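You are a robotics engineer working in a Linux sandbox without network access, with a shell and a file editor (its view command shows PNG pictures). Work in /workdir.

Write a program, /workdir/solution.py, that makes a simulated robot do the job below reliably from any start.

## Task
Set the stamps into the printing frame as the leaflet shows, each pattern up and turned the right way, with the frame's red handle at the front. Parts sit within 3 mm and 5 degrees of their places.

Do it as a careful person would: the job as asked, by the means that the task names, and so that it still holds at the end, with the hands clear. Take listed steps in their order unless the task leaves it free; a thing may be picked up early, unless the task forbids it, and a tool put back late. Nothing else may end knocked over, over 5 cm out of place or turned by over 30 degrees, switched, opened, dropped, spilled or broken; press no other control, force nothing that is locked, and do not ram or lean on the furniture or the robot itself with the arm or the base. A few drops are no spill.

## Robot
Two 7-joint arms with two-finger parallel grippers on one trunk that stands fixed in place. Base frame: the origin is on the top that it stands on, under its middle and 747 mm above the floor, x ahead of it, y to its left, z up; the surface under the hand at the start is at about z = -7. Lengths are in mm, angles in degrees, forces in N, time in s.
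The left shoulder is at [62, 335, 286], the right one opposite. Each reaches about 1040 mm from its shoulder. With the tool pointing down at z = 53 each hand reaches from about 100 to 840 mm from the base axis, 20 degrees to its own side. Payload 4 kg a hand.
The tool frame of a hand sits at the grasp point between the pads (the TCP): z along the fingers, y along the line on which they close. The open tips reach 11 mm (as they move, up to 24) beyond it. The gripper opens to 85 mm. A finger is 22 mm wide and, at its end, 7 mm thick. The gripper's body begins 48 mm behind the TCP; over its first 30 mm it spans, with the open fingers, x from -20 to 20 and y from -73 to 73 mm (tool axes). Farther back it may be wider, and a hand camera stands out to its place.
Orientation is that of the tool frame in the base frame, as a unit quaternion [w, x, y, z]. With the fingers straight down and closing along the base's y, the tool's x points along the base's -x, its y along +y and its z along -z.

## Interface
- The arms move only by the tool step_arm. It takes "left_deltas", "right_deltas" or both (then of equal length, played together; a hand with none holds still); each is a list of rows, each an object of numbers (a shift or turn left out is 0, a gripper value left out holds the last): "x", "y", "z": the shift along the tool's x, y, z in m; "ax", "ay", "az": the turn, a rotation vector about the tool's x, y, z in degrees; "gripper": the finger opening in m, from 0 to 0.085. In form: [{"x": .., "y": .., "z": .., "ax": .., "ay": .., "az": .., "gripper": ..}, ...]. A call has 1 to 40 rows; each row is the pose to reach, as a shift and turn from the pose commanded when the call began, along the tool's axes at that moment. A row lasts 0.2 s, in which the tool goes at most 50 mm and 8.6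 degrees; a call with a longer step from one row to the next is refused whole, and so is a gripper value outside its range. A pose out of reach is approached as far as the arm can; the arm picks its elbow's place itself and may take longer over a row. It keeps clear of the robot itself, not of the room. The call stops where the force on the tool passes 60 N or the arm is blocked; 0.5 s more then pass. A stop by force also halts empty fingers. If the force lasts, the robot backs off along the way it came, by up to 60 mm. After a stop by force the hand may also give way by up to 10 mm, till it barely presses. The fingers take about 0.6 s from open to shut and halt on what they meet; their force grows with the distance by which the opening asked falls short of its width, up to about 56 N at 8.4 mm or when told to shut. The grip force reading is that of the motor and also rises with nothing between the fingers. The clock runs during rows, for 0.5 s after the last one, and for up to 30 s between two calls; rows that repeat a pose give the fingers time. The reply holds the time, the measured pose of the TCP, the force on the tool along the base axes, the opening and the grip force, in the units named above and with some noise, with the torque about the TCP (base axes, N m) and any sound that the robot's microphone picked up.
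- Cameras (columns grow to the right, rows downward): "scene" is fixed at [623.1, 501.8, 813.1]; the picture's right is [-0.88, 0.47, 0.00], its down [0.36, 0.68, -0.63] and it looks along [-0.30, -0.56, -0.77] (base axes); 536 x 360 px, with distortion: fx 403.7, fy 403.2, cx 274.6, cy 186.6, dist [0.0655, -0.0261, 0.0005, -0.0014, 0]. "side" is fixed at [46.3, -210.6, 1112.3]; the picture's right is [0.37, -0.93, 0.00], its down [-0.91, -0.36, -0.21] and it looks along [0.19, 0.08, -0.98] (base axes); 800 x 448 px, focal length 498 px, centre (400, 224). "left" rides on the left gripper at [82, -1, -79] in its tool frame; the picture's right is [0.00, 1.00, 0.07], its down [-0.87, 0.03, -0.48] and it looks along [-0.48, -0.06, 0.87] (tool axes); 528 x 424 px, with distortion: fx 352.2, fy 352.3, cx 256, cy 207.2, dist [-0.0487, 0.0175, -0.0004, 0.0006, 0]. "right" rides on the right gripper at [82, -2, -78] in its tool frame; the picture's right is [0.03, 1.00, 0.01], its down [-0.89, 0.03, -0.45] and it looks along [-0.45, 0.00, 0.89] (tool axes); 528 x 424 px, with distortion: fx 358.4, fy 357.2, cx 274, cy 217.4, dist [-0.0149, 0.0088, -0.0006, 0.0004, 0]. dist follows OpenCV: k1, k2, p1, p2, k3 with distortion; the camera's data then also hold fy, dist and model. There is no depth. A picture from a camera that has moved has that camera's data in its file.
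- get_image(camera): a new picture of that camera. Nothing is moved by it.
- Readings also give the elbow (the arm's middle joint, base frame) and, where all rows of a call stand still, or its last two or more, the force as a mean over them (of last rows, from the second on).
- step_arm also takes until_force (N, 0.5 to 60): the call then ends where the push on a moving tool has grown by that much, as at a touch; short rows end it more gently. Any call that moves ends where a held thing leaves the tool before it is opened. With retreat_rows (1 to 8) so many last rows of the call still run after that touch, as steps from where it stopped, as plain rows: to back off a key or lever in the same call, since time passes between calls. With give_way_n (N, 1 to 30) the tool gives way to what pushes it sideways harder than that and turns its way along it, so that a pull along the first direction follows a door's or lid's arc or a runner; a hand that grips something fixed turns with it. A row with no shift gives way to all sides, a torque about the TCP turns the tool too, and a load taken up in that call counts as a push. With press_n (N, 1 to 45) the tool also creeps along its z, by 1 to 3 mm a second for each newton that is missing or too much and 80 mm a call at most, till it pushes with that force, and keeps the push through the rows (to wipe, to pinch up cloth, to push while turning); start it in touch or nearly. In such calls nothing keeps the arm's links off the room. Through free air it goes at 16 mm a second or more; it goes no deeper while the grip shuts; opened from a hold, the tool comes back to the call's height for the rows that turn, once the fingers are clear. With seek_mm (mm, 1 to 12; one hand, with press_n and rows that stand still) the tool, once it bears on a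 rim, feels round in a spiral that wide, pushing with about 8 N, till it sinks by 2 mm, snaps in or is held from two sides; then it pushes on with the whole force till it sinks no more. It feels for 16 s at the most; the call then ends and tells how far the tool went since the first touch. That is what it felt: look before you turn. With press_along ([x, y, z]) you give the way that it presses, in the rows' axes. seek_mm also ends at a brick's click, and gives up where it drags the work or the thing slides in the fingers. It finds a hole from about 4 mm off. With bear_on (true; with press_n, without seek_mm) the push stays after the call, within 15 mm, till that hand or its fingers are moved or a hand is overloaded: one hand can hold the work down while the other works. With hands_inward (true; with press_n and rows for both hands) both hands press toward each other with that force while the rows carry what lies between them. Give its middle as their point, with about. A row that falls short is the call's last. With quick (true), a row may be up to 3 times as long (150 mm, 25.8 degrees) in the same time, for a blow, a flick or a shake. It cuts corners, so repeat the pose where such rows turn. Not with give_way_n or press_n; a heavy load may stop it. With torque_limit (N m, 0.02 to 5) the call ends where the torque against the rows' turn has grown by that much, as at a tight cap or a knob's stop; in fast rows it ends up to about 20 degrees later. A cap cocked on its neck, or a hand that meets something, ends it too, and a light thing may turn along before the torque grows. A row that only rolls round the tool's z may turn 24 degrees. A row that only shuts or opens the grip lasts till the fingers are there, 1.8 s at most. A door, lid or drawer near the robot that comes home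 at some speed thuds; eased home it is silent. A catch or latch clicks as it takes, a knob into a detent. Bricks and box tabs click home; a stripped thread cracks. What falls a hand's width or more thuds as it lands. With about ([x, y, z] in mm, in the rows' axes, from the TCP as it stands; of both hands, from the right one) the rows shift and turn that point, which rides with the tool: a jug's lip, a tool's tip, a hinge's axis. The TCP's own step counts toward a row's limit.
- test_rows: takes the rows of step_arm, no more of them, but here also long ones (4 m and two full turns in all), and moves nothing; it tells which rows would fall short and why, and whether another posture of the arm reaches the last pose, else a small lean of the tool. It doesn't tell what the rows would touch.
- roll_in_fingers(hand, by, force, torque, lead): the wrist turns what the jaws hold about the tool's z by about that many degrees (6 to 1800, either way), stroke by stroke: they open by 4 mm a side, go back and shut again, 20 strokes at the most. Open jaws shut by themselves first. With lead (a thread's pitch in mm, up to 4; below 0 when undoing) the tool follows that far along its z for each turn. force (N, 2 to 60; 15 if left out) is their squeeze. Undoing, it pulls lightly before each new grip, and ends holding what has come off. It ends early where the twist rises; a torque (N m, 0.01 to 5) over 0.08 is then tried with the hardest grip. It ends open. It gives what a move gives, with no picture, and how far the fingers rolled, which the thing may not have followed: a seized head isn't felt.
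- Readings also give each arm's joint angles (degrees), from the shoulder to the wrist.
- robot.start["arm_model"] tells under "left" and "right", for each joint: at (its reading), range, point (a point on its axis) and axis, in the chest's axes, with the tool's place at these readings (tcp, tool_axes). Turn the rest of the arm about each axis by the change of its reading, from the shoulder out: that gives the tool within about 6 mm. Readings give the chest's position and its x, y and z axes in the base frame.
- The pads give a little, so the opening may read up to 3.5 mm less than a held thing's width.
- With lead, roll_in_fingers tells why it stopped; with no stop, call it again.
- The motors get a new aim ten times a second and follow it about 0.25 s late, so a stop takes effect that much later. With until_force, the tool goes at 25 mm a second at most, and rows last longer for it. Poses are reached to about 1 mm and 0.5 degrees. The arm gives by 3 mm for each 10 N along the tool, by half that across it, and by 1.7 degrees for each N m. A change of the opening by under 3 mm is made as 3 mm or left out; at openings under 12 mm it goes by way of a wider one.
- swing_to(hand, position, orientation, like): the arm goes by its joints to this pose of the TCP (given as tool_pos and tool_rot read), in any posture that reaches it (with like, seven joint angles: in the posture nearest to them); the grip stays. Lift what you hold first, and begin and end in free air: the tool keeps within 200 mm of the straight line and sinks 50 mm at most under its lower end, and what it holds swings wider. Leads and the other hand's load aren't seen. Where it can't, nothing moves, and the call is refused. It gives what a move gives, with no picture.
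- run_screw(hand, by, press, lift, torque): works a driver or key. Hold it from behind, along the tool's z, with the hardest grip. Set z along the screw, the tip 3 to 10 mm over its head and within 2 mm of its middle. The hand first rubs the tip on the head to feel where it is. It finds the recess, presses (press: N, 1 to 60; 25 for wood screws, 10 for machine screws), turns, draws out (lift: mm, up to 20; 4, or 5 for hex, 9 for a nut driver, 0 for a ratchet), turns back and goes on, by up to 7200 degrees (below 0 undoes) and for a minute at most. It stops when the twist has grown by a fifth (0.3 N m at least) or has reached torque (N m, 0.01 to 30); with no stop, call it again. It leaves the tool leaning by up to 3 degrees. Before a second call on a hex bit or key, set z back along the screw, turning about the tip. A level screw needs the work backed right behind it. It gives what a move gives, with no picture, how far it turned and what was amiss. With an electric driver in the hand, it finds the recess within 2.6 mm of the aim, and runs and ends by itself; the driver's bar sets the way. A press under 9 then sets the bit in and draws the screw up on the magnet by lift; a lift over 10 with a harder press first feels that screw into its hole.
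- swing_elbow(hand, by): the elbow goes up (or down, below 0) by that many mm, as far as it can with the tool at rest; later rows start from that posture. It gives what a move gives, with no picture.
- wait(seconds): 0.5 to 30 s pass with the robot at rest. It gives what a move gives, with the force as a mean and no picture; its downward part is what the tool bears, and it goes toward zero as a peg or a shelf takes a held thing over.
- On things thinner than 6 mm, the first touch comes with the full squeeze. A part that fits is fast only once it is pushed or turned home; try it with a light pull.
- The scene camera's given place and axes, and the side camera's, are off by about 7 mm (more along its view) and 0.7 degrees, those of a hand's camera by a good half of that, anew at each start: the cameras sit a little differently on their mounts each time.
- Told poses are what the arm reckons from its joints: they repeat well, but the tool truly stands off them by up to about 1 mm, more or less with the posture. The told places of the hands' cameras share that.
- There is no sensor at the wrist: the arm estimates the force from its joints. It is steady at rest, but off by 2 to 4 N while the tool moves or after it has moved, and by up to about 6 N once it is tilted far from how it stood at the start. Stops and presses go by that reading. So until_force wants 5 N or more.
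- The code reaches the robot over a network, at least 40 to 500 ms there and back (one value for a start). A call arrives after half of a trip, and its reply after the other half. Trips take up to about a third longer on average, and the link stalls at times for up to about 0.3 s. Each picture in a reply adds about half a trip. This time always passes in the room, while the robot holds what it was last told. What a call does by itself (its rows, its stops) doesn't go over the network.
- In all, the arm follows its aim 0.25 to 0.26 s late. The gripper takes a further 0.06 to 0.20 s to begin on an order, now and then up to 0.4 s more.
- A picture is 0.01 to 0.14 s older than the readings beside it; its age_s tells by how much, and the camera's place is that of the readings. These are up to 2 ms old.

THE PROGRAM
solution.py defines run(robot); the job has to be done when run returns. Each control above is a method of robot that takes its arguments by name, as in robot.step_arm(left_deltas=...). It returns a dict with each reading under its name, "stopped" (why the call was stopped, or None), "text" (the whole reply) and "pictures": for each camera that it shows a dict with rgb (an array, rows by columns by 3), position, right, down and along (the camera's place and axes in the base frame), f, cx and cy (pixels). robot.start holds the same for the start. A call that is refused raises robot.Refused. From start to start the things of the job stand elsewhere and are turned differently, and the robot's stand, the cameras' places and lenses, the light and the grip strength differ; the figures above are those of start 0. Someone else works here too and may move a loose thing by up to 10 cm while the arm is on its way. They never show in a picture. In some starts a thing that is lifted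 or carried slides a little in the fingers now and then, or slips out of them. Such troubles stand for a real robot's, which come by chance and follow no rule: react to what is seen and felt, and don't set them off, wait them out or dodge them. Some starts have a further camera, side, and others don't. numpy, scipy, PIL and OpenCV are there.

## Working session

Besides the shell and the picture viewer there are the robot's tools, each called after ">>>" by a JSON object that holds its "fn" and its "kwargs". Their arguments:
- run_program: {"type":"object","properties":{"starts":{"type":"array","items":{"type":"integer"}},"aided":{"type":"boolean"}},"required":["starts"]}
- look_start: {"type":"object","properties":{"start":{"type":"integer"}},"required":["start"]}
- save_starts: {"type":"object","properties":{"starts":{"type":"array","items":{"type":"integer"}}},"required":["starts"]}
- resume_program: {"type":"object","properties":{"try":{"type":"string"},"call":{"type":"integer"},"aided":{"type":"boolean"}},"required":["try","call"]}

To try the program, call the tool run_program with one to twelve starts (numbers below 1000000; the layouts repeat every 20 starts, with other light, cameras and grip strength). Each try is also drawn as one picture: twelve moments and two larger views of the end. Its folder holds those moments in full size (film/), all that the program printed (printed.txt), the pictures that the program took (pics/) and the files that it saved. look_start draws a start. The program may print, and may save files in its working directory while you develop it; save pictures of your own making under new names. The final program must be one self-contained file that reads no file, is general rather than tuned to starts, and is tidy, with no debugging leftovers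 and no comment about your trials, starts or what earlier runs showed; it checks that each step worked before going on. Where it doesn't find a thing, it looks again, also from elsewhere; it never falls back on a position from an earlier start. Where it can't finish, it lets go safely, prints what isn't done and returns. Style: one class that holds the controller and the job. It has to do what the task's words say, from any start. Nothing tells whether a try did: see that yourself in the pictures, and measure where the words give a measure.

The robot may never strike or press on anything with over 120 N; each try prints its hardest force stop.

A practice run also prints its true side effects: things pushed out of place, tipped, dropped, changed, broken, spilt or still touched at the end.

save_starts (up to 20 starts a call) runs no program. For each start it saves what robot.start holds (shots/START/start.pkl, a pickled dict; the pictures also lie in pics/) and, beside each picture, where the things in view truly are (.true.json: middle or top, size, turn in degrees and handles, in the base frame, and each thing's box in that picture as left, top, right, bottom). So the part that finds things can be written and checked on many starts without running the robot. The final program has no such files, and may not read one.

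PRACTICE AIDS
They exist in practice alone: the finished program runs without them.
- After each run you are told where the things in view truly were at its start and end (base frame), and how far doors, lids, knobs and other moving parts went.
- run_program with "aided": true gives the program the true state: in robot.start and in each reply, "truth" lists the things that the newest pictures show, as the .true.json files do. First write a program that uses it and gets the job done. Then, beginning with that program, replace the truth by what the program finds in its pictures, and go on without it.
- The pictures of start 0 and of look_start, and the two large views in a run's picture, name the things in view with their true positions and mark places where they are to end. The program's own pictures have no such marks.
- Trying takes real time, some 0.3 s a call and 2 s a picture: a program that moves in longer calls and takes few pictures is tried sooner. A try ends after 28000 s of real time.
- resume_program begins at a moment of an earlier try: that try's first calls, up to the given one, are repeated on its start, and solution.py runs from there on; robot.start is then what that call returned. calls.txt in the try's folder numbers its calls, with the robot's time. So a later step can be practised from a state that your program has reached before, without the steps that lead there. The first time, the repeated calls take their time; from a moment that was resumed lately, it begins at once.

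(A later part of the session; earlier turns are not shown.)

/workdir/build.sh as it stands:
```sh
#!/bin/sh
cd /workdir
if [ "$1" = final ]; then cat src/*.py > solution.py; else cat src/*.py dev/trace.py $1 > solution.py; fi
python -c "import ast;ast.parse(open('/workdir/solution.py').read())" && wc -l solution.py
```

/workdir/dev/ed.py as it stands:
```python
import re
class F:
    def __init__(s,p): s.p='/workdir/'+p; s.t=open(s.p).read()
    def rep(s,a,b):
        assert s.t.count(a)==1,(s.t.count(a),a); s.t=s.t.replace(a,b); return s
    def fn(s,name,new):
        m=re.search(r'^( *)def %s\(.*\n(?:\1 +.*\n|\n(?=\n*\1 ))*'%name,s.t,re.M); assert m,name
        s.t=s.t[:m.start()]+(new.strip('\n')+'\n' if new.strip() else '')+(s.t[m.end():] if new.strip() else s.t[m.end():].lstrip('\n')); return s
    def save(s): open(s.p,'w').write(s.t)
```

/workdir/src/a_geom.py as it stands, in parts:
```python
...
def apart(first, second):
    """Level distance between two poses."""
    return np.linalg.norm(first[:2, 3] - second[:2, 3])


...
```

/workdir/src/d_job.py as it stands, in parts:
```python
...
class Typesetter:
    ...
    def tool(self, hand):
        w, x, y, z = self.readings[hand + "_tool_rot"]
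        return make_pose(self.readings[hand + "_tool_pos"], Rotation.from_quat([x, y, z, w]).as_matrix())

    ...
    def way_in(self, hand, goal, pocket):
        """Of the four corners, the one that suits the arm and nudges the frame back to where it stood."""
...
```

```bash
            if view and self.track_frame(view, afield=True):
                return view
        raise RuntimeError("the printing frame is no longer to be seen")
''')
f.fn('measure','''
    def measure(self):
        """Views the frame from several sides, which tells the sizes, the table's height and how the cameras sit."""
        views = []
        for hand in HANDS:
            if transform(inverse(self.frame), self.shoulders[hand])[1] > FRAME_HALF[1]:
                continue
            middle = self.frame[:3, 3]
            away, sign = heading(middle - self.shoulders[hand]), np.sign(self.roll(hand, self.tool(hand)))
            for roll, distance, lean in ((130, 340, 0), (45, 200, 15), (-45, 340, 15), (-130, 200, 0)):
                views.append(self.look_at(middle, distance, hand, away + sign * roll, lean))
        views = list(filter(None, views))
        self.sight_frame(views[-2:])
        for doubt in (8, 2):
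            sightings = self.sightings(views, doubt)
            counts = Counter(seen.view.hand for seen in sightings if seen.thing == "frame")
            self.hands = [hand for hand in HANDS if counts[hand] > 2]
            if not self.hands:
                return False
            found = calibrate(sightings, self.table, self.scale)
            self.table, self.scale, self.mounts = found.table, found.scale, found.mounts
            self.frame = self.home = shifted(found.places["frame"], FRAME_HEIGHT * self.scale * UP)
            for view in views:
                view.camera = view.told @ self.mounts[view.hand]
        self.loose = []
        for view in views:
            self.note_pieces(view)
        return found.error < 0.5

    def sightings(self, views, height_doubt):
        """The frame and the stamps in these views; a stamp has the same number in each."""
        found, marks = [], []
        for view in views:
            fit = self.fit_frame(view, self.frame, height_doubt) or find_frame(view, self.frame[2, 3], self.scale)
            if fit:
                found.append(sighting(view, fit, self.scale, "frame"))
            for piece in find_pieces(view, self.table, self.scale, (4, 4, height_doubt, 0, 0, 6)):
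                if piece.kind != "strip":
                    marks.append(piece.pose)
                    first = next(number for number, mark in enumerate(marks) if apart(mark, piece.pose) < 25)
                    found.append(sighting(view, piece, self.scale, first))
        return found
''')
f.fn('note_pieces','''
    def face_of(self, piece):
        return transform(piece.pose, RELIEF_TOP * self.scale * UP)

    def add_loose(self, piece):
        """Lists a piece in place of what was taken to lie there. Pictures on the leaflet are no pieces."""
        if self.leaflet is None or clearances(piece.pose, np.zeros((1, 3)), self.room()).min() > -12:
            near = [np.linalg.norm(self.face_of(other) - self.face_of(piece)) < 16 for other in self.loose]
            self.loose = [other for other, same in zip(self.loose, near) if not same] + [piece]

    def note_pieces(self, view):
        """Lists the pieces that lie flat on the table in this view."""
        for piece in find_pieces(view, self.table, self.scale):
            if (np.abs(transform(inverse(self.frame), piece.pose[:3, 3])[:2]) / FRAME_HALF).max() > self.scale:
                self.ground.append(piece.pose[:2, 3])
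                self.add_loose(piece)

    def note_strays(self, view):
        """Lists missing pieces that lie on something, or askew, in this view."""
        for rise in (8, 22, 40):
            for kind, pose in piece_guesses(view, self.table + rise, self.scale) if self.missing() else ():
                known = [piece for piece in self.loose + self.seated_pieces(self.frame) if piece.kind == kind]
                pixels = project(view, [self.face_of(piece) for piece in [Record(pose=pose)] + known])
                if kind in self.missing() and (np.linalg.norm(pixels[1:] - pixels[0], axis=1) > 15).all():
                    piece = fit_askew(view, kind, pose, self.scale)
                    if piece.good and -10 < piece.pose[2, 3] - self.table < 55:
                        self.add_loose(piece)

    def note_seats(self, view, pockets):
        """Checks which of these pockets hold the right piece, rightly turned and fully down."""
        for pocket in pockets:
            kind, seat = self.design[pocket][0], self.seat_in(self.frame, pocket)
            fit = fit_piece(view, kind, seat, self.scale, (3, 3, 1.5, 0, 0, 3), sunk=True)
            miss = inverse(seat) @ fit.pose
            if fit.good and np.linalg.norm(miss[:3, 3]) < 3 and np.linalg.norm(turn_of(miss)) < 4:
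                self.seated.add(pocket)
            elif in_sight(view, transform(seat, EDGES[kind][:, :3] * self.scale)).mean() > 0.6:
                self.seated.discard(pocket)
''')
f.fn('search','''
    def inspect_frame(self):
        view = self.view_frame()
        self.note_seats(view, range(len(POCKETS)))
        self.note_pieces(view)
        self.note_strays(view)

    def search(self, thorough=True):
        """Looks over the table round the frame till every piece that is still needed is found."""
        spots = [(270, 90), (270, -130), (0, -220), (-270, -130), (-270, 90)]
        for distance, side in ((340, None), (280, 0), (380, 120), (300, -120)) if thorough else ((340, None),):
            if thorough and self.missing():
                self.inspect_frame()
            for x, y in spots:
                view = self.missing() and self.look_at(transform(self.frame, [x, y, 0]), distance, side=side, lean=28)
                if view:
                    self.note_pieces(view)
                    if thorough:
                        self.note_strays(view)
''')
f.rep("seat, period = self.seat_of(pocket), SYMMETRY","seat, period = self.seat_in(self.frame, pocket), SYMMETRY")
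f.rep("solids = self.obstacles(plan.hand, without=plan.piece)","solids = self.obstacles(without=plan.piece)")
f.fn('plan','''
    def plan(self, pockets):
        """A transfer into one of these pockets, or a grasp that sets aside a piece that is awkward or in the way."""
        astray = [piece for piece in self.loose if piece.pose[2, 3] > self.table + 6]
        wanted = [piece for piece in self.loose if any(self.design[pocket][0] == piece.kind for pocket in pockets)]
        beside = (piece for piece, other in itertools.product(self.loose, wanted) if piece is not other
                  and clearances(piece.pose, self.piece_skin(piece.kind), [self.piece_solid(other)])[0] < 20)
        return (self.cheapest(self.grasps(astray)) or self.cheapest(self.transfers(wanted, pockets))
                or self.cheapest(self.grasps(wanted)) or self.cheapest(self.grasps(beside)))
''')
f.fn('grasps','''
    def grasps(self, pieces):
        """The ways to take one of these pieces that are within an arm's reach."""
        for piece, hand in itertools.product(pieces, self.hands):
            for grip, width, cost in grips(piece.kind, self.scale):
                hover = self.above(piece.pose, grip)
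                cost += max(self.strain(hand, piece.pose @ grip), self.strain(hand, hover))
                if np.isfinite(cost) and not self.was_refused(hand, hover):
                    cost += 12 * (hand in self.parked) + 0.02 * apart(hover, self.tool(hand))
                    yield Record(piece=piece, hand=hand, grip=grip, width=width, hover=hover, pocket=None, goal=None,
                                 cost=cost - 15 * self.is_at(hand, hover, 15, 8))
''')
f.fn('transfers','''
    def transfers(self, pieces, pockets):
        for grasp, pocket in itertools.product(self.grasps(pieces), pockets):
            if self.design[pocket][0] == grasp.piece.kind:
                for cost, goal in self.seatings(grasp.hand, grasp.grip, pocket):
                    yield Record(**{**vars(grasp), "cost": grasp.cost + cost, "pocket": pocket, "goal": goal})
''')
f.fn('approach','''
    def look_again(self, hand, piece):
        """Measures a piece, and those round it, from where the hand is; returns the pieces so seen."""
        known = self.loose = [other for other in self.loose if other is not piece]
        view = self.look(hand)
        again = fit_piece(view, piece.kind, piece.pose, self.scale)
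        if abs(piece.pose[2, 3] - self.table) > 3 or not again.good:
            again = fit_askew(view, piece.kind, piece.pose, self.scale)
        if again.good:
            self.add_loose(again)
        self.note_pieces(view)
        return [seen for seen in self.loose if all(seen is not other for other in known)]

    def approach(self, pockets):
        """Brings a hand over a piece that a new picture shows there, and returns the plan for it."""
        fresh, searches = [], 0
        for _ in range(60):
            plan = self.plan(pockets)
            if plan is None and searches == 3:
                break
            if plan is None:
                fresh, searches, self.refused = [], searches + 1, []
                self.search()
            elif any(plan.piece is piece for piece in fresh) and self.is_at(plan.hand, plan.hover, 15, 8):
                return plan
            elif self.travel(plan.hand, plan.hover, plan.opening, [plan.piece.pose @ plan.grip]):
                fresh = self.look_again(plan.hand, plan.piece)
        raise RuntimeError("the next piece can't be found or can't be reached")
''')
f.fn('pick','''
    def pick(self, plan):
        """Takes the piece and lifts it; False if the fingers didn't get it."""
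        hand, piece, goal = plan.hand, plan.piece, plan.piece.pose @ plan.grip
        over = shifted(goal, (RELIEF_TOP * self.scale - TIP_HEIGHT + 3) * piece.pose[:3, 2])
        self.straight(hand, over, gap=plan.opening)
        if apart(self.tool(hand), over) > (plan.opening - plan.width) / 7:
            self.straight(hand, over)
        self.straight(hand, goal, 5, until_force=12)
        if self.is_at(hand, goal, 3, 2):
            self.set_gap(hand, max(plan.width - 12, 0))
            if abs(self.gap(hand) - plan.width) < 4:
                self.held = Record(hand=hand, kind=piece.kind, grip=plan.grip, width=plan.width)
                self.loose = [other for other in self.loose if other is not piece]
            else:
                self.set_gap(hand, plan.opening)
        if not self.held:
            self.refused.append((hand, plan.hover))
        self.straight(hand, plan.hover)
        return self.holds(hand)
''')
f.rep('''        if fit.good:
            self.held.grip = inverse(fit.pose) @ view.tool
        return fit.good
''','''        if fit.quality > 0.62 and fit.likeness > 0.5:
            self.held.grip = inverse(fit.pose) @ view.tool
            return True
        return False
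''')
f.fn('release','''
    def release(self, hand):
        """Lets go and rises; returns the pose in which the piece was left."""
        grip, pose = self.held.grip, self.tool(hand) @ inverse(self.held.grip)
        self.set_gap(hand, self.held.width + 8)
        self.held = None
        self.straight(hand, self.above(pose, grip))
        return pose
''')
f.fn('corner_first','''
    def corner_first(self, goal, pocket, signs):
        """Tool poses that dip one corner of the piece into the pocket, lay it against two walls and right it."""
        half = half_size(self.held.kind) * self.scale
        tilts = signs * ((2.1, 15) if self.held.kind == "strip" else (7.5, 7.5))
        rim = self.frame @ make_pose((*np.multiply(POCKETS[pocket], self.scale) + signs * half, 0))
        from_corner = inverse(shifted(rim, -POCKET_DEPTH * self.scale * UP)) @ goal
        return np.array([rim @ make_pose((*signs * (x, y), z), turn(-tilts[1] * across, tilts[0] * along)) @ from_corner
                         for x, y, z, along, across in CORNER_FIRST])
''')
f.rep("points, solids = hand_skin(self.held.width), self.obstacles(hand)","points, solids = hand_skin(self.held.width), self.obstacles()")
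f.rep('''        return next((poses for _, poses in sorted(ways, key=lambda way: way[0]) if self.in_reach(hand, poses)), None)
''','''        ways.sort(key=lambda way: way[0])
        return next((poses for _, poses in ways if "fall short" not in self.rehearse(hand, poses)), None)
''')
f.fn('insert','''
    def lower_onto(self, hand, goal):
        """Sinks till the held piece bears on something; True if that is at the goal's height."""
        for _ in range(2):
            depth = self.tool(hand)[2, 3] - goal[2, 3]
            self.straight(hand, shifted(self.tool(hand), -(depth + 2) * UP), 2.5 + depth / 15, until_force=10)
            if self.tool(hand)[2, 3] < goal[2, 3] + 2.5:
                return True
        return False

    def insert(self, hand, pocket):
        """Seats the held piece; False if it is still in the hand or lost."""
        for _ in range(5):
            _, seat = min(self.seatings(hand, self.held.grip, pocket), key=lambda way: way[0], default=(0, None))
            if seat is None:
                break
            arrived = self.travel(hand, self.above(seat, self.held.grip), None, [seat @ self.held.grip])
            if not self.still_held(hand):
                break
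            if not arrived:
                continue
            view, in_frame = self.look(hand), inverse(self.frame) @ seat
            if not self.check_grip(view):
                break
            if not self.track_frame(self.past_load(view)):
                self.view_frame()
                continue
            goal = self.frame @ in_frame @ self.held.grip
            way = self.way_in(hand, goal, pocket)
            if way is None:
                self.refused.append((hand, self.above(seat, self.held.grip)))
            elif self.play(hand, way, until_force=22) and self.lower_onto(hand, goal):
                self.release(hand)
                return True
            self.straight(hand, self.above(seat, self.held.grip))
        return False
''')
f.fn('check_seat','')
f.fn('resting_places','''
    def resting_places(self, hand):
        """Free places on the table for the held piece; first those from which it can be taken to its pocket."""
        kind, grip = self.held.kind, self.held.grip
        pocket = min(set(range(len(POCKETS))) - self.seated, key=lambda pocket: self.design[pocket][0] != kind)
        solids, body = self.obstacles(), self.piece_skin(kind)
        face, fingers = body[body[:, 2] == body[:, 2].max()], hand_skin(self.held.width + 8)
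        ground = cv2.convexHull(np.array(self.ground, np.float32))
        spots = grid(*(np.arange(axis.min(), axis.max(), 25) for axis in ground[:, 0].T), self.table).reshape(-1, 3)
        spots = [spot for spot in spots if cv2.pointPolygonTest(ground, spot[:2], False) > 0]
        spots.sort(key=lambda spot: np.linalg.norm(spot - self.tool(hand)[:3, 3]))
        yaw, makeshift = heading((self.tool(hand) @ inverse(grip))[:, 0]), []
        for spot, change in itertools.product(spots, (0, 45, -45, 90, -90, 135, -135, 180)):
            pose = make_pose(spot, turn(z=yaw + change))
            room = clearances(pose, face, solids).min()
            if room > 8 and self.strain(hand, pose @ grip) < 25 and clearances(pose @ grip, fingers, solids).min() > 2:
                onward = room > 22 and self.cheapest(self.transfers([Record(kind=kind, pose=pose)], [pocket]))
                if onward and onward.cost < 50:
                    yield pose
                else:
                    makeshift.append(pose)
        yield from makeshift
''')
f.fn('set_aside','''
    def set_aside(self, hand):
        """Sets the held piece on the table, to be taken anew; False if it was lost on the way."""
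        for pose in itertools.islice(self.resting_places(hand), 12):
            if self.travel(hand, self.above(pose, self.held.grip), None, [pose @ self.held.grip]):
                if not self.still_held(hand):
                    return False
                measured = self.check_grip(self.look(hand))
                self.straight(hand, shifted(pose @ self.held.grip, 35 * UP))
                if self.lower_onto(hand, pose @ self.held.grip) or not measured:
                    self.loose.append(Record(kind=self.held.kind, pose=pose))
                    self.release(hand)
                    return True
                self.straight(hand, self.above(pose, self.held.grip))
        raise RuntimeError("there is no free place to set a piece down")
''')
f.fn('fill','''
    def fill(self, pockets):
        """One attempt to get a piece into one of these pockets."""
        plan = self.approach(pockets)
        if not self.pick(plan):
            return
        if plan.pocket is not None and self.insert(plan.hand, plan.pocket):
            view = self.look(plan.hand)
            self.seated.add(plan.pocket)
            self.track_frame(view)
            self.note_seats(view, [plan.pocket])
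            placed = plan.pocket in self.seated
        else:
            placed = self.still_held(plan.hand) and self.set_aside(plan.hand)
        if not placed:
            self.search()
''')
f.fn('work','''
    def work(self):
        self.locate_frame()
        if not any(self.measure() for _ in range(3)):
            raise RuntimeError("the frame couldn't be measured")
        self.study_leaflet()
        self.search(thorough=False)
        for _ in range(3 * len(POCKETS)):
            self.fill(next(set(step) - self.seated for step in STEPS if set(step) - self.seated))
            if len(self.seated) == len(POCKETS):
                self.inspect_frame()
                if len(self.seated) == len(POCKETS):
                    return
        raise RuntimeError("too many attempts have failed")

    def withdraw(self):
        """Sets down what is still held, right where it is, and takes both hands away."""
        if self.held:
            hand = self.held.hand
            for _ in range(6):
                if not self.straight(hand, shifted(self.tool(hand), -80 * UP), 5, until_force=10):
                    break
            self.release(hand)
        for hand in HANDS:
            self.park(hand)
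''')
f.t=f.t[:f.t.index('    def run(self):')]+'''    def run(self):
        for task in (self.work, self.withdraw):
            try:
                task()
            except (RuntimeError, self.robot.Refused) as reason:
                print(f"Stopped: {reason}.")
        undone = [name for pocket, name in enumerate(POCKET_NAMES) if pocket not in self.seated]
        print(f"Not set: {'; '.join(undone)}." if undone else "All stamps and both strips are set in the frame.")


def run(robot):
    Typesetter(robot).run()
'''
f.save()

f=F('src/a_geom.py')
f.rep('''HANDS = ("left", "right")
''','''HANDS = ("left", "right")
OTHER_HAND = {"left": "right", "right": "left"}
''').rep('''STEPS = [''','''POCKET_NAMES = [f"{row} row, stamp {number}" for row in ("back", "middle", "front") for number in range(1, 6)]
POCKET_NAMES += ["back strip", "front strip"]
STEPS = [''').rep('''TIP_HEIGHT, CARRY_HEIGHT = 10.0, 57.0
''','''TIP_HEIGHT, CARRY_HEIGHT = 10.0, 57.0

# The way of a piece's leading corner into a pocket: shift toward the two walls, height over the rim, share of each tilt.
CORNER_FIRST = [(-0.8, -3, 17, 1, 1), (-1.5, -3, 8, 1, 1), (-2.3, -3, 2, 1, 1), (-2.3, -3, 2, 1, 1),
                (-2.3, -3, -3, 1, 1), (-2.3, -3, -3, 1, 1), (0, -3, -3, 1, 1), (2, -2.5, -3, 1, 1),
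                (2, -2.5, -3, 0.7, 1), (2, -2.5, -3, 0.3, 1), (1.6, -2, -3, 0, 1), (1.3, 0, -3, 0, 1),
                (1.3, 2, -3, 0, 1), (1.3, 2, -3, 0, 0.7), (1.3, 2, -3, 0, 0.35), (1, 1.6, -3.5, 0, 0),
                (0.6, 0.8, -4.5, 0, 0)]
''').save()

f=F('src/c_room.py')
f.fn('grip_on','''
@functools.cache
def grips(kind, scale):
    """The tool's poses on a piece, each with the width gripped and a cost."""
    sides, places = ((0, 180), (0, -20, 20, -40, 40)) if kind == "strip" else ((0, 90, 180, 270), (0, -6, 6))
    found = []
    for side, lean, along in itertools.product(sides, (0, 12, -12, 24, 35, 45), places):
        facing = turn(z=side)
        width = 2 * scale * np.abs(facing[:2, 1]) @ half_size(kind)
        rotation = facing @ turn(y=-lean) @ TOOL_DOWN
        tips = facing @ [along + 0.1 * lean, 0, TIP_HEIGHT + 10 * np.sin(np.radians(abs(lean)))]
        found.append((make_pose(tips - tip_reach(width) * rotation[:, 2], rotation), width,
                      max(lean, -2 * lean) + 25 * abs(along) / max(places)))
    return found
''').save()
F('src/a_geom.py').rep("import itertools\n","import functools\nimport itertools\n").save()
f=F('src/b_vision.py')
f.rep("found.error = 0.3 * np.median(np.abs(result.fun[:-len(start)]))","found.error = 0.3 * np.percentile(np.abs(result.fun[:-len(start)]), 85)").save()
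E
cat > /workdir/dev/trace.py <<'E'


# ================= development tracing (not part of the final program)
import time as _time, pickle as _pickle, traceback as _tb
np.set_printoptions(precision=2, suppress=True, linewidth=200)
def log(*a):
    with open('log.txt', 'a') as f: f.write(' '.join(str(x) for x in a) + '\n')
def _p(pose): return '(%.1f %.1f %.1f | %.1f t%.0f)' % (*pose[:3, 3], heading(pose[:, 0]), np.degrees(np.arccos(min(1, abs(pose[2, 2])))))
def _d(m): return '[%s]' % ' '.join('%.1f' % v for v in np.r_[m[:3, 3], turn_of(m)])
class _Count:
    def __init__(s, r): s._r, s.n = r, 0
    def __getattr__(s, k):
        v = getattr(s._r, k)
        if k in ('start', 'Refused'): return v
        def call(**a):
            s.n += 1; return v(**a)
        return call
class Traced(Typesetter):
    n = 0
    def play(self, hand, poses, gap=None, **o):
        r = super().play(hand, poses, gap, **o); R = self.readings; t = self.tool(hand)
        e = t @ inverse(poses[-1]); e[:3, 3] = t[:3, 3] - poses[-1][:3, 3]
        log('   play #%d t=%.0f' % (self.robot.n, R['t']), hand[0], len(poses), _p(poses[-1]), 'e', _d(e), 'F', R[hand + '_contact_force'], 'gap', R[hand + '_finger_gap'], 'j7', R[hand + '_joint angles'][6], o or '', R['stopped'] or '', [l for l in R['text'].split('\n') if 'sound' in l.lower() or 'heard' in l.lower()] or '')
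        return r
    def rehearse(self, hand, poses, gap=None):
        r = super().rehearse(hand, poses, gap)
        if 'fall short' in r: log('   UNREACH', hand, len(poses), _p(poses[-1]), r[:170])
        return r
    def follow_route(self, hand, goal, gap=None, onward=()):
        t = _time.time(); r = super().follow_route(hand, goal, gap, onward)
        if not r: log('  NOROUTE', hand, _p(goal), '%.1fs' % (_time.time() - t))
        return r
    def raise_elbow(self, hand):
        R = self.readings; a = self.tool(hand); super().raise_elbow(hand); Q = self.readings
        if R is not Q: log('   elbow t=%.0f' % Q['t'], np.round(R[hand + '_elbow']), np.round(Q[hand + '_elbow']), 'j7', Q[hand + '_joint angles'][6], Q['stopped'] or '')
    def state(self):
        return {k: v for k, v in vars(self).items() if k not in ('robot', 'readings')} | {'calls': self.robot.n, 'readings': {k: v for k, v in self.readings.items() if k != 'pictures'}}
    def look(self, camera):
        reply = self.robot.get_image(camera=camera); pic = reply['pictures'][camera]; self.n += 1
        with open('v%03d.pkl' % self.n, 'wb') as f:
            _pickle.dump(dict(camera=camera, pic={**pic, 'rgb': cv2.imencode('.png', pic['rgb'])[1]}, state=self.state(), truth=reply.get('truth')), f)
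        log('  look', self.n, camera, '#%d' % self.robot.n)
        return self.view_of(camera, pic)
    def measure(self):
        r = super().measure(); log('MEASURE' if r else 'MEASUREBAD', self.hands, '%.2f %.4f' % (self.table, self.scale), _p(self.frame), [_d(m) for m in self.mounts.values()]); return r
    def study_leaflet(self):
        super().study_leaflet(); log('leaflet', _p(self.leaflet), 'in frame', _p(inverse(self.frame) @ self.leaflet), ' '.join('%s%d' % (k[:2], y) for k, y in self.design))
    def search(self, *a, **k):
        log('search' if k.get('thorough') is False else 'SEARCH', dict(self.missing())); r = super().search(*a, **k); log('searched', dict(self.missing()), len(self.loose)); return r
    def plan(self, pockets):
        t = _time.time(); p = super().plan(pockets)
        log(' plan', *((p.piece.kind, _p(p.piece.pose), p.hand, 'pocket', p.pocket, 'cost %.0f' % p.cost, 'spare %.0f' % (p.opening - p.width), _p(p.grip)) if p else [None]), '%.1fs' % (_time.time() - t)); return p
    def fit_frame(self, view, *a, **k):
        f = super().fit_frame(view, *a, **k)
        log(*(('  frame q %.2f n %d' % (f.quality, len(f.points)), _d(inverse(self.frame) @ f.pose)) if f else ['  NOFRAME'])); return f
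    def check_grip(self, view):
        g = self.held.grip; r = super().check_grip(view)
        f = fit_piece(view, self.held.kind, view.tool @ inverse(self.held.grip), self.scale, (.01,) * 6); m = g @ inverse(self.held.grip)
        log(('  grip' if np.linalg.norm(m[:3, 3]) < 3 and np.linalg.norm(turn_of(m)) < 3 else '  SLID') if r else '  GRIPBAD', 'q %.2f l %.2f' % (f.quality, f.likeness), _d(m)); return r
    def still_held(self, hand):
        h = self.held; r = super().still_held(hand)
        if h and not r: log('DROPPED', h.kind, _p(self.tool(hand)))
        return r
    def pick(self, plan):
        r = super().pick(plan); log('pick' if r else 'PICKFAIL', plan.piece.kind); return r
    def way_in(self, *a):
        log('WAYIN'); return super().way_in(*a)
    def insert(self, hand, pocket):
        r = super().insert(hand, pocket); log('insert' if r else 'INSERTFAIL', pocket, 'held', bool(self.held)); return r
    def set_aside(self, hand, *a):
        log('ASIDE'); return super().set_aside(hand, *a)
    def note_strays(self, view):
        k = list(self.loose); t = _time.time(); super().note_strays(view)
        for p in self.loose:
            if all(p is not q for q in k): log('STRAY', p.kind, _p(p.pose), 'up %.2f q %.2f l %.2f' % (p.pose[2, 2], p.quality, p.likeness), '%.1fs' % (_time.time() - t))
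    def note_seats(self, view, pockets):
        super().note_seats(view, pockets)
        for pocket in pockets:
            seat = self.seat_in(self.frame, pocket); f = fit_piece(view, self.design[pocket][0], seat, self.scale, (3, 3, 1.5, 0, 0, 3), sunk=True)
            log(('seat' if len(pockets) == 1 else 'final') if pocket in self.seated else 'SEATBAD' if len(pockets) == 1 else 'empty', pocket, 'q %.2f l %.2f' % (f.quality, f.likeness), _d(inverse(seat) @ f.pose))
_calibrate = calibrate
def calibrate(*a):
    r = _calibrate(*a); log('  calib error %.2f' % r.error); return r
def run(robot):
    t = _time.time(); job = Traced(_Count(robot))
    try: job.run()
    except Exception: print(_tb.format_exc()); log(_tb.format_exc())
    words = Counter(l.split()[0] for l in open('log.txt') if l.split() and l.split()[0].isupper())
    print('seated', len(job.seated), 'real %.0f' % (_time.time() - t), 'pics', job.n, ' '.join('%s:%d' % w for w in words.items()))
E
cd /workdir && ./build.sh && python -m pyflakes solution.py 2>&1 | head; cat > dev/t15.py <<'E'
from lib import *
for r,n in (('11.3',56),('11.3',58),('11.13',75),('11.13',70),('11.13',72)):
    job,view=load(r,n)
    if job.held: job.held.hand=view.hand
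    old=job.frame; t=time.time()
    f=job.fit_frame(job.past_load(view),job.frame); ok=job.track_frame(job.past_load(view))
    print(r,n,ok,f and (f.quality,len(f.points)),dd(inverse(old)@job.frame),time.time()-t)
job.ground=[p.pose[:2,3] for p in job.loose]
print(job.plan({15}))
job,view=load('11.13',75); job.held.hand=view.hand; job.ground=[p.pose[:2,3] for p in job.loose]; job.loose=[]
t=time.time(); print(next(job.resting_places('left')),time.time()-t)
E
cd dev && python t15.py | cut -c1-200
```

```text
1532 solution.py
python3.13: No module named pyflakes
11.3 56 True (np.float64(0.9054621848739496), 431) [-4.65 -1.93  4.6   0.08  0.17  0.29] 0.15894508361816406
11.3 58 True None [-4.59 -1.94  5.07  0.08  0.12  0.4 ] 0.14899349212646484
11.13 75 True (np.float64(0.9294117647058824), 158) [-0.35  0.38 -0.65 -0.02  0.06 -0.04] 0.026947975158691406
11.13 70 True (np.float64(0.9958333333333333), 239) [ 0.39  0.25  0.4  -0.02 -0.09  0.11] 0.024909019470214844
11.13 72 True (np.float64(0.9837133550488599), 302) [-0.02  0.95 -0.25  0.01 -0.01  0.43] 0.028745412826538086
namespace(piece=namespace(pose=array([[ -0.16,  -0.99,   0.  , 336.9 ],
       [  0.99,  -0.16,  -0.  , 207.17],
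       [  0.  ,   0.  ,   1.  ,  -8.55],
       [  0.  ,   0.  ,   0.  ,   1.  ]]), quality=np.float64(0.9808612440191388), shown=np.float64(0.9008620689655172), points=array([[-94.99,  -7.5 ,  23.35],
       [-91.98,  -7.5 ,  23.35],
       [-88.96,  -7.5 ,  23.35],
       [-85.95,  -7.5 ,  23.35],
       [-82.93,  -7.5 ,  23.35],
       [-79.91,  -7.5 ,  23.35],
       [-76.9 ,  -7.5 ,  23.35],
       [-73.88,  -7.5 ,  23.35],
       [-70.87,  -7.5 ,  23.35],
       [-67.85,  -7.5 ,  23.35],
       [-64.84,  -7.5 ,  23.35],
       [-61.82,  -7.5 ,  23.35],
       [-58.8 ,  -7.5 ,  23.35],
       [-55.79,  -7.5 ,  23.35],
       [-52.77,  -7.5 ,  23.35],
       [-49.76,  -7.5 ,  23.35],
       [-46.74,  -7.5 ,  23.35],
       [-43.73,  -7.5 ,  23.35],
       [-40.71,  -7.5 ,  23.35],
       [-37.7 ,  -7.5 ,  23.35],
       [-34.68,  -7.5 ,  23.35],
       [-31.66,  -7.5 ,  23.35],
       [-25.63,  -7.5 ,  23.35],
       [-19.6 ,  -7.5 ,  23.35],
       [-16.59,  -7.5 ,  23.35],
       [-13.57,  -7.5 ,  23.35],
       [-10.55,  -7.5 ,  23.35],
       [ -7.54,  -7.5 ,  23.35],
       [ -4.52,  -7.5 ,  23.35],
       [ -1.51,  -7.5 ,  23.35],
       [  1.51,  -7.5 ,  23.35],
       [  4.52,  -7.5 ,  23.35],
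       [  7.54,  -7.5 ,  23.35],
       [ 10.55,  -7.5 ,  23.35],
       [ 13.57,  -7.5 ,  23.35],
       [ 16.59,  -7.5 ,  23.35],
       [ 19.6 ,  -7.5 ,  23.35],
       [ 25.63,  -7.5 ,  23.35],
       [ 28.65,  -7.5 ,  23.35],
       [ 34.68,  -7.5 ,  23.35],
       [ 37.7 ,  -7.5 ,  23.35],
       [ 40.71,  -7.5 ,  23.35],
       [ 43.73,  -7.5 ,  23.35],
       [ 46.74,  -7.5 ,  23.35],
       [ 49.76,  -7.5 ,  23.35],
       [ 52.77,  -7.5 ,  23.35],
       [ 55.79,  -7.5 ,  23.35],
       [ 58.8 ,  -7.5 ,  23.35],
       [ 61.82,  -7.5 ,  23.35],
       [ 64.84,  -7.5 ,  23.35],
       [ 67.85,  -7.5 ,  23.35],
       [ 70.87,  -7.5 ,  23.35],
       [ 73.88,  -7.5 ,  23.35],
       [ 76.9 ,  -7.5 ,  23.35],
       [ 79.91,  -7.5 ,  23.35],
       [ 79.91,   7.5 ,  23.35],
       [ 76.9 ,   7.5 ,  23.35],
       [ 73.88,   7.5 ,  23.35],
       [ 70.87,   7.5 ,  23.35],
       [ 67.85,   7.5 ,  23.35],
       [ 64.84,   7.5 ,  23.35],
       [ 61.82,   7.5 ,  23.35],
       [ 58.8 ,   7.5 ,  23.35],
       [ 55.79,   7.5 ,  23.35],
       [ 52.77,   7.5 ,  23.35],
       [ 49.76,   7.5 ,  23.35],
       [ 46.74,   7.5 ,  23.35],
       [ 43.73,   7.5 ,  23.35],
       [ 40.71,   7.5 ,  23.35],
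       [ 37.7 ,   7.5 ,  23.35],
       [ 34.68,   7.5 ,  23.35],
       [ 31.66,   7.5 ,  23.35],
       [ 28.65,   7.5 ,  23.35],
       [ 25.63,   7.5 ,  23.35],
       [ 22.62,   7.5 ,  23.35],
       [ 19.6 ,   7.5 ,  23.35],
       [ 16.59,   7.5 ,  23.35],
       [ 13.57,   7.5 ,  23.35],
       [ 10.55,   7.5 ,  23.35],
       [  7.54,   7.5 ,  23.35],
       [  4.52,   7.5 ,  23.35],
       [  1.51,   7.5 ,  23.35],
       [ -1.51,   7.5 ,  23.35],
       [ -4.52,   7.5 ,  23.35],
       [ -7.54,   7.5 ,  23.35],
       [-10.55,   7.5 ,  23.35],
       [-13.57,   7.5 ,  23.35],
       [-16.59,   7.5 ,  23.35],
       [-19.6 ,   7.5 ,  23.35],
       [-22.62,   7.5 ,  23.35],
       [-25.63,   7.5 ,  23.35],
       [-28.65,   7.5 ,  23.35],
       [-31.66,   7.5 ,  23.35],
       [-34.68,   7.5 ,  23.35],
       [-37.7 ,   7.5 ,  23.35],
       [-40.71,   7.5 ,  23.35],
       [-43.73,   7.5 ,  23.35],
       [-46.74,   7.5 ,  23.35],
       [-49.76,   7.5 ,  23.35],
       [-52.77,   7.5 ,  23.35],
       [-55.79,   7.5 ,  23.35],
       [-58.8 ,   7.5 ,  23.35],
       [-61.82,   7.5 ,  23.35],
       [-64.84,   7.5 ,  23.35],
       [-67.85,   7.5 ,  23.35],
       [-70.87,   7.5 ,  23.35],
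       [-73.88,   7.5 ,  23.35],
       [-76.9 ,   7.5 ,  23.35],
       [-79.91,   7.5 ,  23.35],
       [-82.93,   7.5 ,  23.35],
       [-85.95,   7.5 ,  23.35],
       [-88.96,   7.5 ,  23.35],
       [-91.98,   7.5 ,  23.35],
       [-94.99,   7.5 ,  23.35],
       [-97.5 ,   4.88,  23.35],
       [-97.5 ,   1.62,  23.35],
       [-97.5 ,  -1.62,  23.35],
       [-97.5 ,  -4.88,  23.35],
       [-90.41,  -2.6 ,  25.7 ],
       [-87.73,  -2.6 ,  25.7 ],
       [-85.05,  -2.6 ,  25.7 ],
       [-82.37,  -2.6 ,  25.7 ],
       [-79.69,  -2.6 ,  25.7 ],
       [-92.75,   0.  ,  25.7 ],
       [-77.35,   0.  ,  25.7 ],
       [-79.69,   2.6 ,  25.7 ],
       [-82.37,   2.6 ,  25.7 ],
       [-85.05,   2.6 ,  25.7 ],
       [-87.73,   2.6 ,  25.7 ],
       [-90.41,   2.6 ,  25.7 ],
       [-66.11,  -2.6 ,  25.7 ],
       [-63.43,  -2.6 ,  25.7 ],
       [-60.75,  -2.6 ,  25.7 ],
       [-58.07,  -2.6 ,  25.7 ],
       [-55.39,  -2.6 ,  25.7 ],
       [-68.45,   0.  ,  25.7 ],
       [-53.05,   0.  ,  25.7 ],
       [-55.39,   2.6 ,  25.7 ],
       [-58.07,   2.6 ,  25.7 ],
       [-60.75,   2.6 ,  25.7 ],
       [-63.43,   2.6 ,  25.7 ],
       [-66.11,   2.6 ,  25.7 ],
       [-41.81,  -2.6 ,  25.7 ],
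       [-39.13,  -2.6 ,  25.7 ],
       [-36.45,  -2.6 ,  25.7 ],
       [-33.77,  -2.6 ,  25.7 ],
       [-31.09,  -2.6 ,  25.7 ],
       [-44.15,   0.  ,  25.7 ],
       [-28.75,   0.  ,  25.7 ],
       [-31.09,   2.6 ,  25.7 ],
       [-33.77,   2.6 ,  25.7 ],
       [-36.45,   2.6 ,  25.7 ],
       [-39.13,   2.6 ,  25.7 ],
       [-41.81,   2.6 ,  25.7 ],
       [-17.51,  -2.6 ,  25.7 ],
       [-14.83,  -2.6 ,  25.7 ],
       [-12.15,  -2.6 ,  25.7 ],
       [ -9.47,  -2.6 ,  25.7 ],
       [ -6.79,  -2.6 ,  25.7 ],
       [-19.85,   0.  ,  25.7 ],
       [ -4.45,   0.  ,  25.7 ],
       [ -6.79,   2.6 ,  25.7 ],
       [ -9.47,   2.6 ,  25.7 ],
       [-12.15,   2.6 ,  25.7 ],
       [-14.83,   2.6 ,  25.7 ],
       [-17.51,   2.6 ,  25.7 ],
       [  6.79,  -2.6 ,  25.7 ],
       [  9.47,  -2.6 ,  25.7 ],
       [ 12.15,  -2.6 ,  25.7 ],
       [ 14.83,  -2.6 ,  25.7 ],
       [ 17.51,  -2.6 ,  25.7 ],
       [  4.45,   0.  ,  25.7 ],
       [ 19.85,   0.  ,  25.7 ],
       [ 17.51,   2.6 ,  25.7 ],
       [ 14.83,   2.6 ,  25.7 ],
       [ 12.15,   2.6 ,  25.7 ],
       [  9.47,   2.6 ,  25.7 ],
       [  6.79,   2.6 ,  25.7 ],
       [ 31.09,  -2.6 ,  25.7 ],
       [ 33.77,  -2.6 ,  25.7 ],
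       [ 36.45,  -2.6 ,  25.7 ],
       [ 39.13,  -2.6 ,  25.7 ],
       [ 41.81,  -2.6 ,  25.7 ],
       [ 28.75,   0.  ,  25.7 ],
       [ 44.15,   0.  ,  25.7 ],
       [ 41.81,   2.6 ,  25.7 ],
       [ 39.13,   2.6 ,  25.7 ],
       [ 36.45,   2.6 ,  25.7 ],
       [ 33.77,   2.6 ,  25.7 ],
       [ 31.09,   2.6 ,  25.7 ],
       [ 55.39,  -2.6 ,  25.7 ],
       [ 58.07,  -2.6 ,  25.7 ],
       [ 60.75,  -2.6 ,  25.7 ],
       [ 63.43,  -2.6 ,  25.7 ],
       [ 66.11,  -2.6 ,  25.7 ],
       [ 53.05,   0.  ,  25.7 ],
       [ 68.45,   0.  ,  25.7 ],
       [ 66.11,   2.6 ,  25.7 ],
       [ 63.43,   2.6 ,  25.7 ],
       [ 60.75,   2.6 ,  25.7 ],
       [ 58.07,   2.6 ,  25.7 ],
       [ 55.39,   2.6 ,  25.7 ],
       [ 79.69,  -2.6 ,  25.7 ],
       [ 79.69,   2.6 ,  25.7 ],
       [ 77.35,   0.  ,  25.7 ]]), kind='strip', likeness=0.9725710153579712, good=np.True_, range=np.float64(191.92750565171116)), hand='left', grip=array([[-1.  ,  0.  ,  0.  ,  0.  ],
       [ 0.  ,  1.  ,  0.  ,  0.  ],
       [ 0.  ,  0.  , -1.  , 34.28],
       [ 0.  ,  0.  ,  0.  ,  1.  ]]), width=np.float64(16.531797450172533), hover=array([[  0.16,  -0.99,  -0.  , 336.9 ],
       [ -0.99,  -0.16,   0.  , 207.17],
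       [ -0.  ,   0.  ,  -1.  ,  83.58],
       [  0.  ,   0.  ,   0.  ,   1.  ]]), pocket=15, goal=array([[ -0.19,  -0.98,  -0.  , 375.68],
       [  0.98,  -0.19,   0.  , -49.31],
       [ -0.  ,  -0.  ,   1.  ,   8.71],
       [  0.  ,   0.  ,   0.  ,   1.  ]]), cost=np.float64(25.07326819131243), opening=np.float64(32.53179745017253))
[[ -0.98   0.19   0.   262.33]
 [ -0.19  -0.98   0.   100.58]
 [  0.     0.     1.    -7.7 ]
 [  0.     0.     0.     1.  ]] 0.32796144485473633
```

```bash
cd /workdir/dev && python - <<'E'
from ed import F
F('src/d_job.py').rep('''            way = self.way_in(hand, goal, pocket)
''','''            if apart(goal, self.tool(hand)) > 6:
                continue
            way = self.way_in(hand, goal, pocket)
''').save()
E
cd .. && ./build.sh
```

```text
1534 solution.py
```

>>> {"fn": "run_program", "kwargs": {"starts": [3,2,7,18]}}

```text
start 3: the program ran to its end; ended at 623 s after 381 calls; force stops 0; side effects: none; picture: runs/012_start3/film.png
truly, at the start (base frame, mm): printing frame middle [254.0, -72.0, 6.0], turned -84.0 degrees; chevron stamp middle [337.0, -354.0, 7.0], turned -168.0 degrees; chevron stamp middle [170.0, 84.0, 7.0], turned -145.0 degrees; diamond stamp middle [150.0, -277.0, 7.0], turned 116.0 degrees; chevron stamp middle [152.0, 265.0, 7.0], turned 145.0 degrees; chevron stamp middle [343.0, -253.0, 7.0], turned -58.0 degrees; cross stamp middle [190.0, 162.0, 7.0], turned -107.0 degrees; bar stamp middle [436.0, -179.0, 7.0], turned -156.0 degrees; dot stamp middle [428.0, 19.0, 7.0], turned -18.0 degrees; bar stamp middle [269.0, 75.0, 7.0], turned -85.0 degrees; cross stamp middle [155.0, -402.0, 7.0], turned 46.0 degrees; bar stamp middle [95.0, 109.0, 7.0],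 turned -93.0 degrees; chevron stamp middle [278.0, -337.0, 7.0], turned -134.0 degrees; diamond stamp middle [318.0, 111.0, 7.0], turned 132.0 degrees; chevron stamp middle [262.0, -280.0, 7.0], turned 50.0 degrees; bar stamp middle [245.0, 233.0, 7.0], turned -159.0 degrees
truly, at the end (base frame, mm): printing frame middle [256.0, -70.0, 6.0], turned -82.0 degrees; chevron stamp middle [306.0, -26.0, 22.0], turned -82.0 degrees; chevron stamp middle [301.0, 11.0, 22.0], turned -82.0 degrees; diamond stamp middle [211.0, -77.0, 22.0], turned 8.0 degrees; chevron stamp middle [216.0, -113.0, 22.0], turned 8.0 degrees; chevron stamp middle [317.0, -99.0, 22.0], turned 98.0 degrees; cross stamp middle [251.0, 4.0, 22.0], turned -82.0 degrees; bar stamp middle [267.0, -106.0, 22.0], turned -82.0 degrees; dot stamp middle [261.0, -70.0, 22.0], turned -172.0 degrees; bar stamp middle [256.0, -33.0, 22.0], turned -82.0 degrees; cross stamp middle [272.0, -142.0, 22.0], turned 98.0 degrees; bar stamp middle [201.0, -3.0, 22.0], turned 8.0 degrees; chevron stamp middle [206.0, -40.0, 22.0], turned 8.0 degrees; diamond stamp middle [311.0, -62.0, 22.0], turned -172.0 degrees; chevron stamp middle [321.0, -135.0, 22.0], turned 98.0 degrees; bar stamp middle [221.0, -149.0, 22.0], turned -172.0 degrees
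All stamps and both strips are set in the frame.
seated 17 real 541 pics 65 MEASURE:1 WAYIN:17 SLID:1 UNREACH:5 NOROUTE:5

start 2: the program ran to its end; ended at 494 s after 359 calls; force stops 0; side effects: none; picture: runs/012_start2/film.png
truly, at the start (base frame, mm): printing frame middle [505.0, -25.0, 3.0], turned -2.0 degrees; chevron stamp middle [771.0, -6.0, 4.0], turned -103.0 degrees; chevron stamp middle [179.0, -67.0, 4.0], turned -98.0 degrees; diamond stamp middle [345.0, -40.0, 4.0], turned -174.0 degrees; chevron stamp middle [288.0, 24.0, 4.0], turned -127.0 degrees; chevron stamp middle [746.0, -215.0, 4.0], turned -6.0 degrees; cross stamp middle [263.0, -115.0, 4.0], turned 6.0 degrees; bar stamp middle [664.0, -56.0, 4.0], turned -98.0 degrees; dot stamp middle [709.0, -4.0, 4.0], turned -81.0 degrees; bar stamp middle [228.0, 85.0, 4.0], turned 61.0 degrees; cross stamp middle [682.0, -220.0, 4.0], turned 93.0 degrees; bar stamp middle [697.0, -114.0, 4.0], turned -92.0 degrees; chevron stamp middle [298.0, -169.0, 4.0], turned -41.0 degrees; diamond stamp middle [248.0, -45.0, 4.0], turned -4.0 degrees; chevron stamp middle [803.0, -175.0, 4.0], turned -3.0 degrees; bar stamp middle [152.0, 16.0, 4.0], turned -105.0 degrees
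truly, at the end (base frame, mm): printing frame middle [504.0, -25.0, 3.0], turned -1.0 degrees; chevron stamp middle [462.0, -75.0, 21.0], turned 89.0 degrees; chevron stamp middle [590.0, 38.0, 21.0], turned 179.0 degrees; diamond stamp middle [504.0, -76.0, 21.0], turned 179.0 degrees; chevron stamp middle [548.0, 38.0, 21.0], turned 179.0 degrees; chevron stamp middle [464.0, 41.0, 21.0], turned -1.0 degrees; cross stamp middle [589.0, -20.0, 21.0], turned -1.0 degrees; bar stamp middle [463.0, -17.0, 21.0], turned 179.0 degrees; dot stamp middle [505.0, -18.0, 21.0], turned -91.0 degrees; bar stamp middle [419.0, -75.0, 21.0], turned -91.0 degrees; cross stamp middle [421.0, -17.0, 21.0], turned -1.0 degrees; bar stamp middle [547.0, -19.0, 21.0], turned 179.0 degrees; chevron stamp middle [422.0, 41.0, 21.0], turned -1.0 degrees; diamond stamp middle [506.0, 40.0, 21.0], turned -1.0 degrees; chevron stamp middle [546.0, -77.0, 21.0], turned 89.0 degrees; bar stamp middle [588.0, -78.0, 21.0], turned 89.0 degrees
All stamps and both strips are set in the frame.
seated 17 real 451 pics 68 MEASURE:1 WAYIN:18 ASIDE:2 NOROUTE:1 NOFRAME:2

start 7: the program ran to its end; ended at 565 s after 379 calls; force stops 0; side effects: none; picture: runs/012_start7/film.png
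truly, at the start (base frame, mm): printing frame middle [304.0, -7.0, 5.0], turned -88.0 degrees; chevron stamp middle [257.0, 153.0, 6.0], turned -160.0 degrees; chevron stamp middle [133.0, -222.0, 6.0], turned -175.0 degrees; diamond stamp middle [81.0, -167.0, 6.0], turned 81.0 degrees; chevron stamp middle [254.0, 224.0, 6.0], turned -176.0 degrees; chevron stamp middle [329.0, -348.0, 6.0], turned -80.0 degrees; cross stamp middle [318.0, -287.0, 6.0], turned -62.0 degrees; bar stamp middle [130.0, 27.0, 6.0], turned 167.0 degrees; dot stamp middle [318.0, 244.0, 6.0], turned 2.0 degrees; bar stamp middle [58.0, 161.0, 6.0], turned 36.0 degrees; cross stamp middle [288.0, -199.0, 6.0], turned 11.0 degrees; bar stamp middle [358.0, -217.0, 6.0], turned -74.0 degrees; chevron stamp middle [331.0, 159.0, 6.0], turned -95.0 degrees; diamond stamp middle [82.0, 235.0, 6.0], turned -71.0 degrees; chevron stamp middle [519.0, -257.0, 6.0], turned 14.0 degrees; bar stamp middle [140.0, 292.0, 6.0], turned -173.0 degrees
truly, at the end (base frame, mm): printing frame middle [303.0, -6.0, 5.0], turned -88.0 degrees; chevron stamp middle [365.0, 38.0, 23.0], turned -88.0 degrees; chevron stamp middle [254.0, -49.0, 23.0], turned 2.0 degrees; diamond stamp middle [367.0, -5.0, 23.0], turned -178.0 degrees; chevron stamp middle [369.0, -87.0, 23.0], turned 92.0 degrees; chevron stamp middle [368.0, -46.0, 23.0], turned 92.0 degrees; cross stamp middle [313.0, -90.0, 23.0], turned -178.0 degrees; bar stamp middle [309.0, 35.0, 23.0], turned 92.0 degrees; dot stamp middle [310.0, -7.0, 23.0], turned -88.0 degrees; bar stamp middle [250.0, 75.0, 23.0], turned 2.0 degrees; cross stamp middle [307.0, 77.0, 23.0], turned -88.0 degrees; bar stamp middle [311.0, -48.0, 23.0], turned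 -88.0 degrees; chevron stamp middle [364.0, 79.0, 23.0], turned -88.0 degrees; diamond stamp middle [252.0, -8.0, 23.0], turned 92.0 degrees; chevron stamp middle [252.0, 34.0, 23.0], turned 2.0 degrees; bar stamp middle [255.0, -92.0, 23.0], turned 2.0 degrees
All stamps and both strips are set in the frame.
seated 17 real 491 pics 66 MEASURE:1 WAYIN:17 SLID:1 ASIDE:1 UNREACH:4 NOROUTE:1 DROPPED:1 INSERTFAIL:1 SEARCH:1 NOFRAME:2

start 18: the program ran to its end; ended at 689 s after 384 calls; force stops 0; side effects: none; picture: runs/012_start18/film.png
truly, at the start (base frame, mm): printing frame middle [331.0, -58.0, 12.0], turned -88.0 degrees; chevron stamp middle [293.0, 102.0, 13.0], turned -173.0 degrees; chevron stamp middle [156.0, 115.0, 13.0], turned -177.0 degrees; diamond stamp middle [290.0, -336.0, 13.0], turned 83.0 degrees; chevron stamp middle [344.0, 224.0, 13.0], turned -94.0 degrees; chevron stamp middle [288.0, 259.0, 13.0], turned 2.0 degrees; cross stamp middle [265.0, 200.0, 13.0], turned -112.0 degrees; bar stamp middle [76.0, 190.0, 13.0], turned 167.0 degrees; dot stamp middle [172.0, -291.0, 13.0], turned 32.0 degrees; bar stamp middle [494.0, -270.0, 13.0], turned 24.0 degrees; cross stamp middle [142.0, -214.0, 13.0], turned 41.0 degrees; bar stamp middle [178.0, 179.0, 13.0], turned -76.0 degrees; chevron stamp middle [359.0, -251.0, 13.0], turned 62.0 degrees; diamond stamp middle [464.0, -221.0, 13.0], turned 114.0 degrees; chevron stamp middle [283.0, -257.0, 13.0], turned 7.0 degrees; bar stamp middle [362.0, 133.0, 13.0], turned -161.0 degrees
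truly, at the end (base frame, mm): printing frame middle [330.0, -58.0, 12.0], turned -87.0 degrees; chevron stamp middle [397.0, -97.0, 30.0], turned 93.0 degrees; chevron stamp middle [281.0, -103.0, 30.0], turned 3.0 degrees; diamond stamp middle [278.0, -62.0, 30.0], turned -177.0 degrees; chevron stamp middle [390.0, 30.0, 30.0], turned -87.0 degrees; chevron stamp middle [276.0, -19.0, 30.0], turned 3.0 degrees; cross stamp middle [332.0, 27.0, 30.0], turned 93.0 degrees; bar stamp middle [283.0, -146.0, 30.0], turned 3.0 degrees; dot stamp middle [336.0, -58.0, 30.0], turned -87.0 degrees; bar stamp middle [339.0, -101.0, 30.0], turned 93.0 degrees; cross stamp middle [342.0, -143.0, 30.0], turned -87.0 degrees; bar stamp middle [273.0, 24.0, 30.0], turned 3.0 degrees; chevron stamp middle [393.0, -13.0, 30.0], turned -87.0 degrees; diamond stamp middle [395.0, -55.0, 30.0], turned 3.0 degrees; chevron stamp middle [400.0, -140.0, 30.0], turned 93.0 degrees; bar stamp middle [334.0, -16.0, 30.0], turned 93.0 degrees
All stamps and both strips are set in the frame.
seated 17 real 565 pics 70 MEASURE:1 WAYIN:17 SLID:4 PICKFAIL:1 UNREACH:7 NOROUTE:4 NOFRAME:2
```

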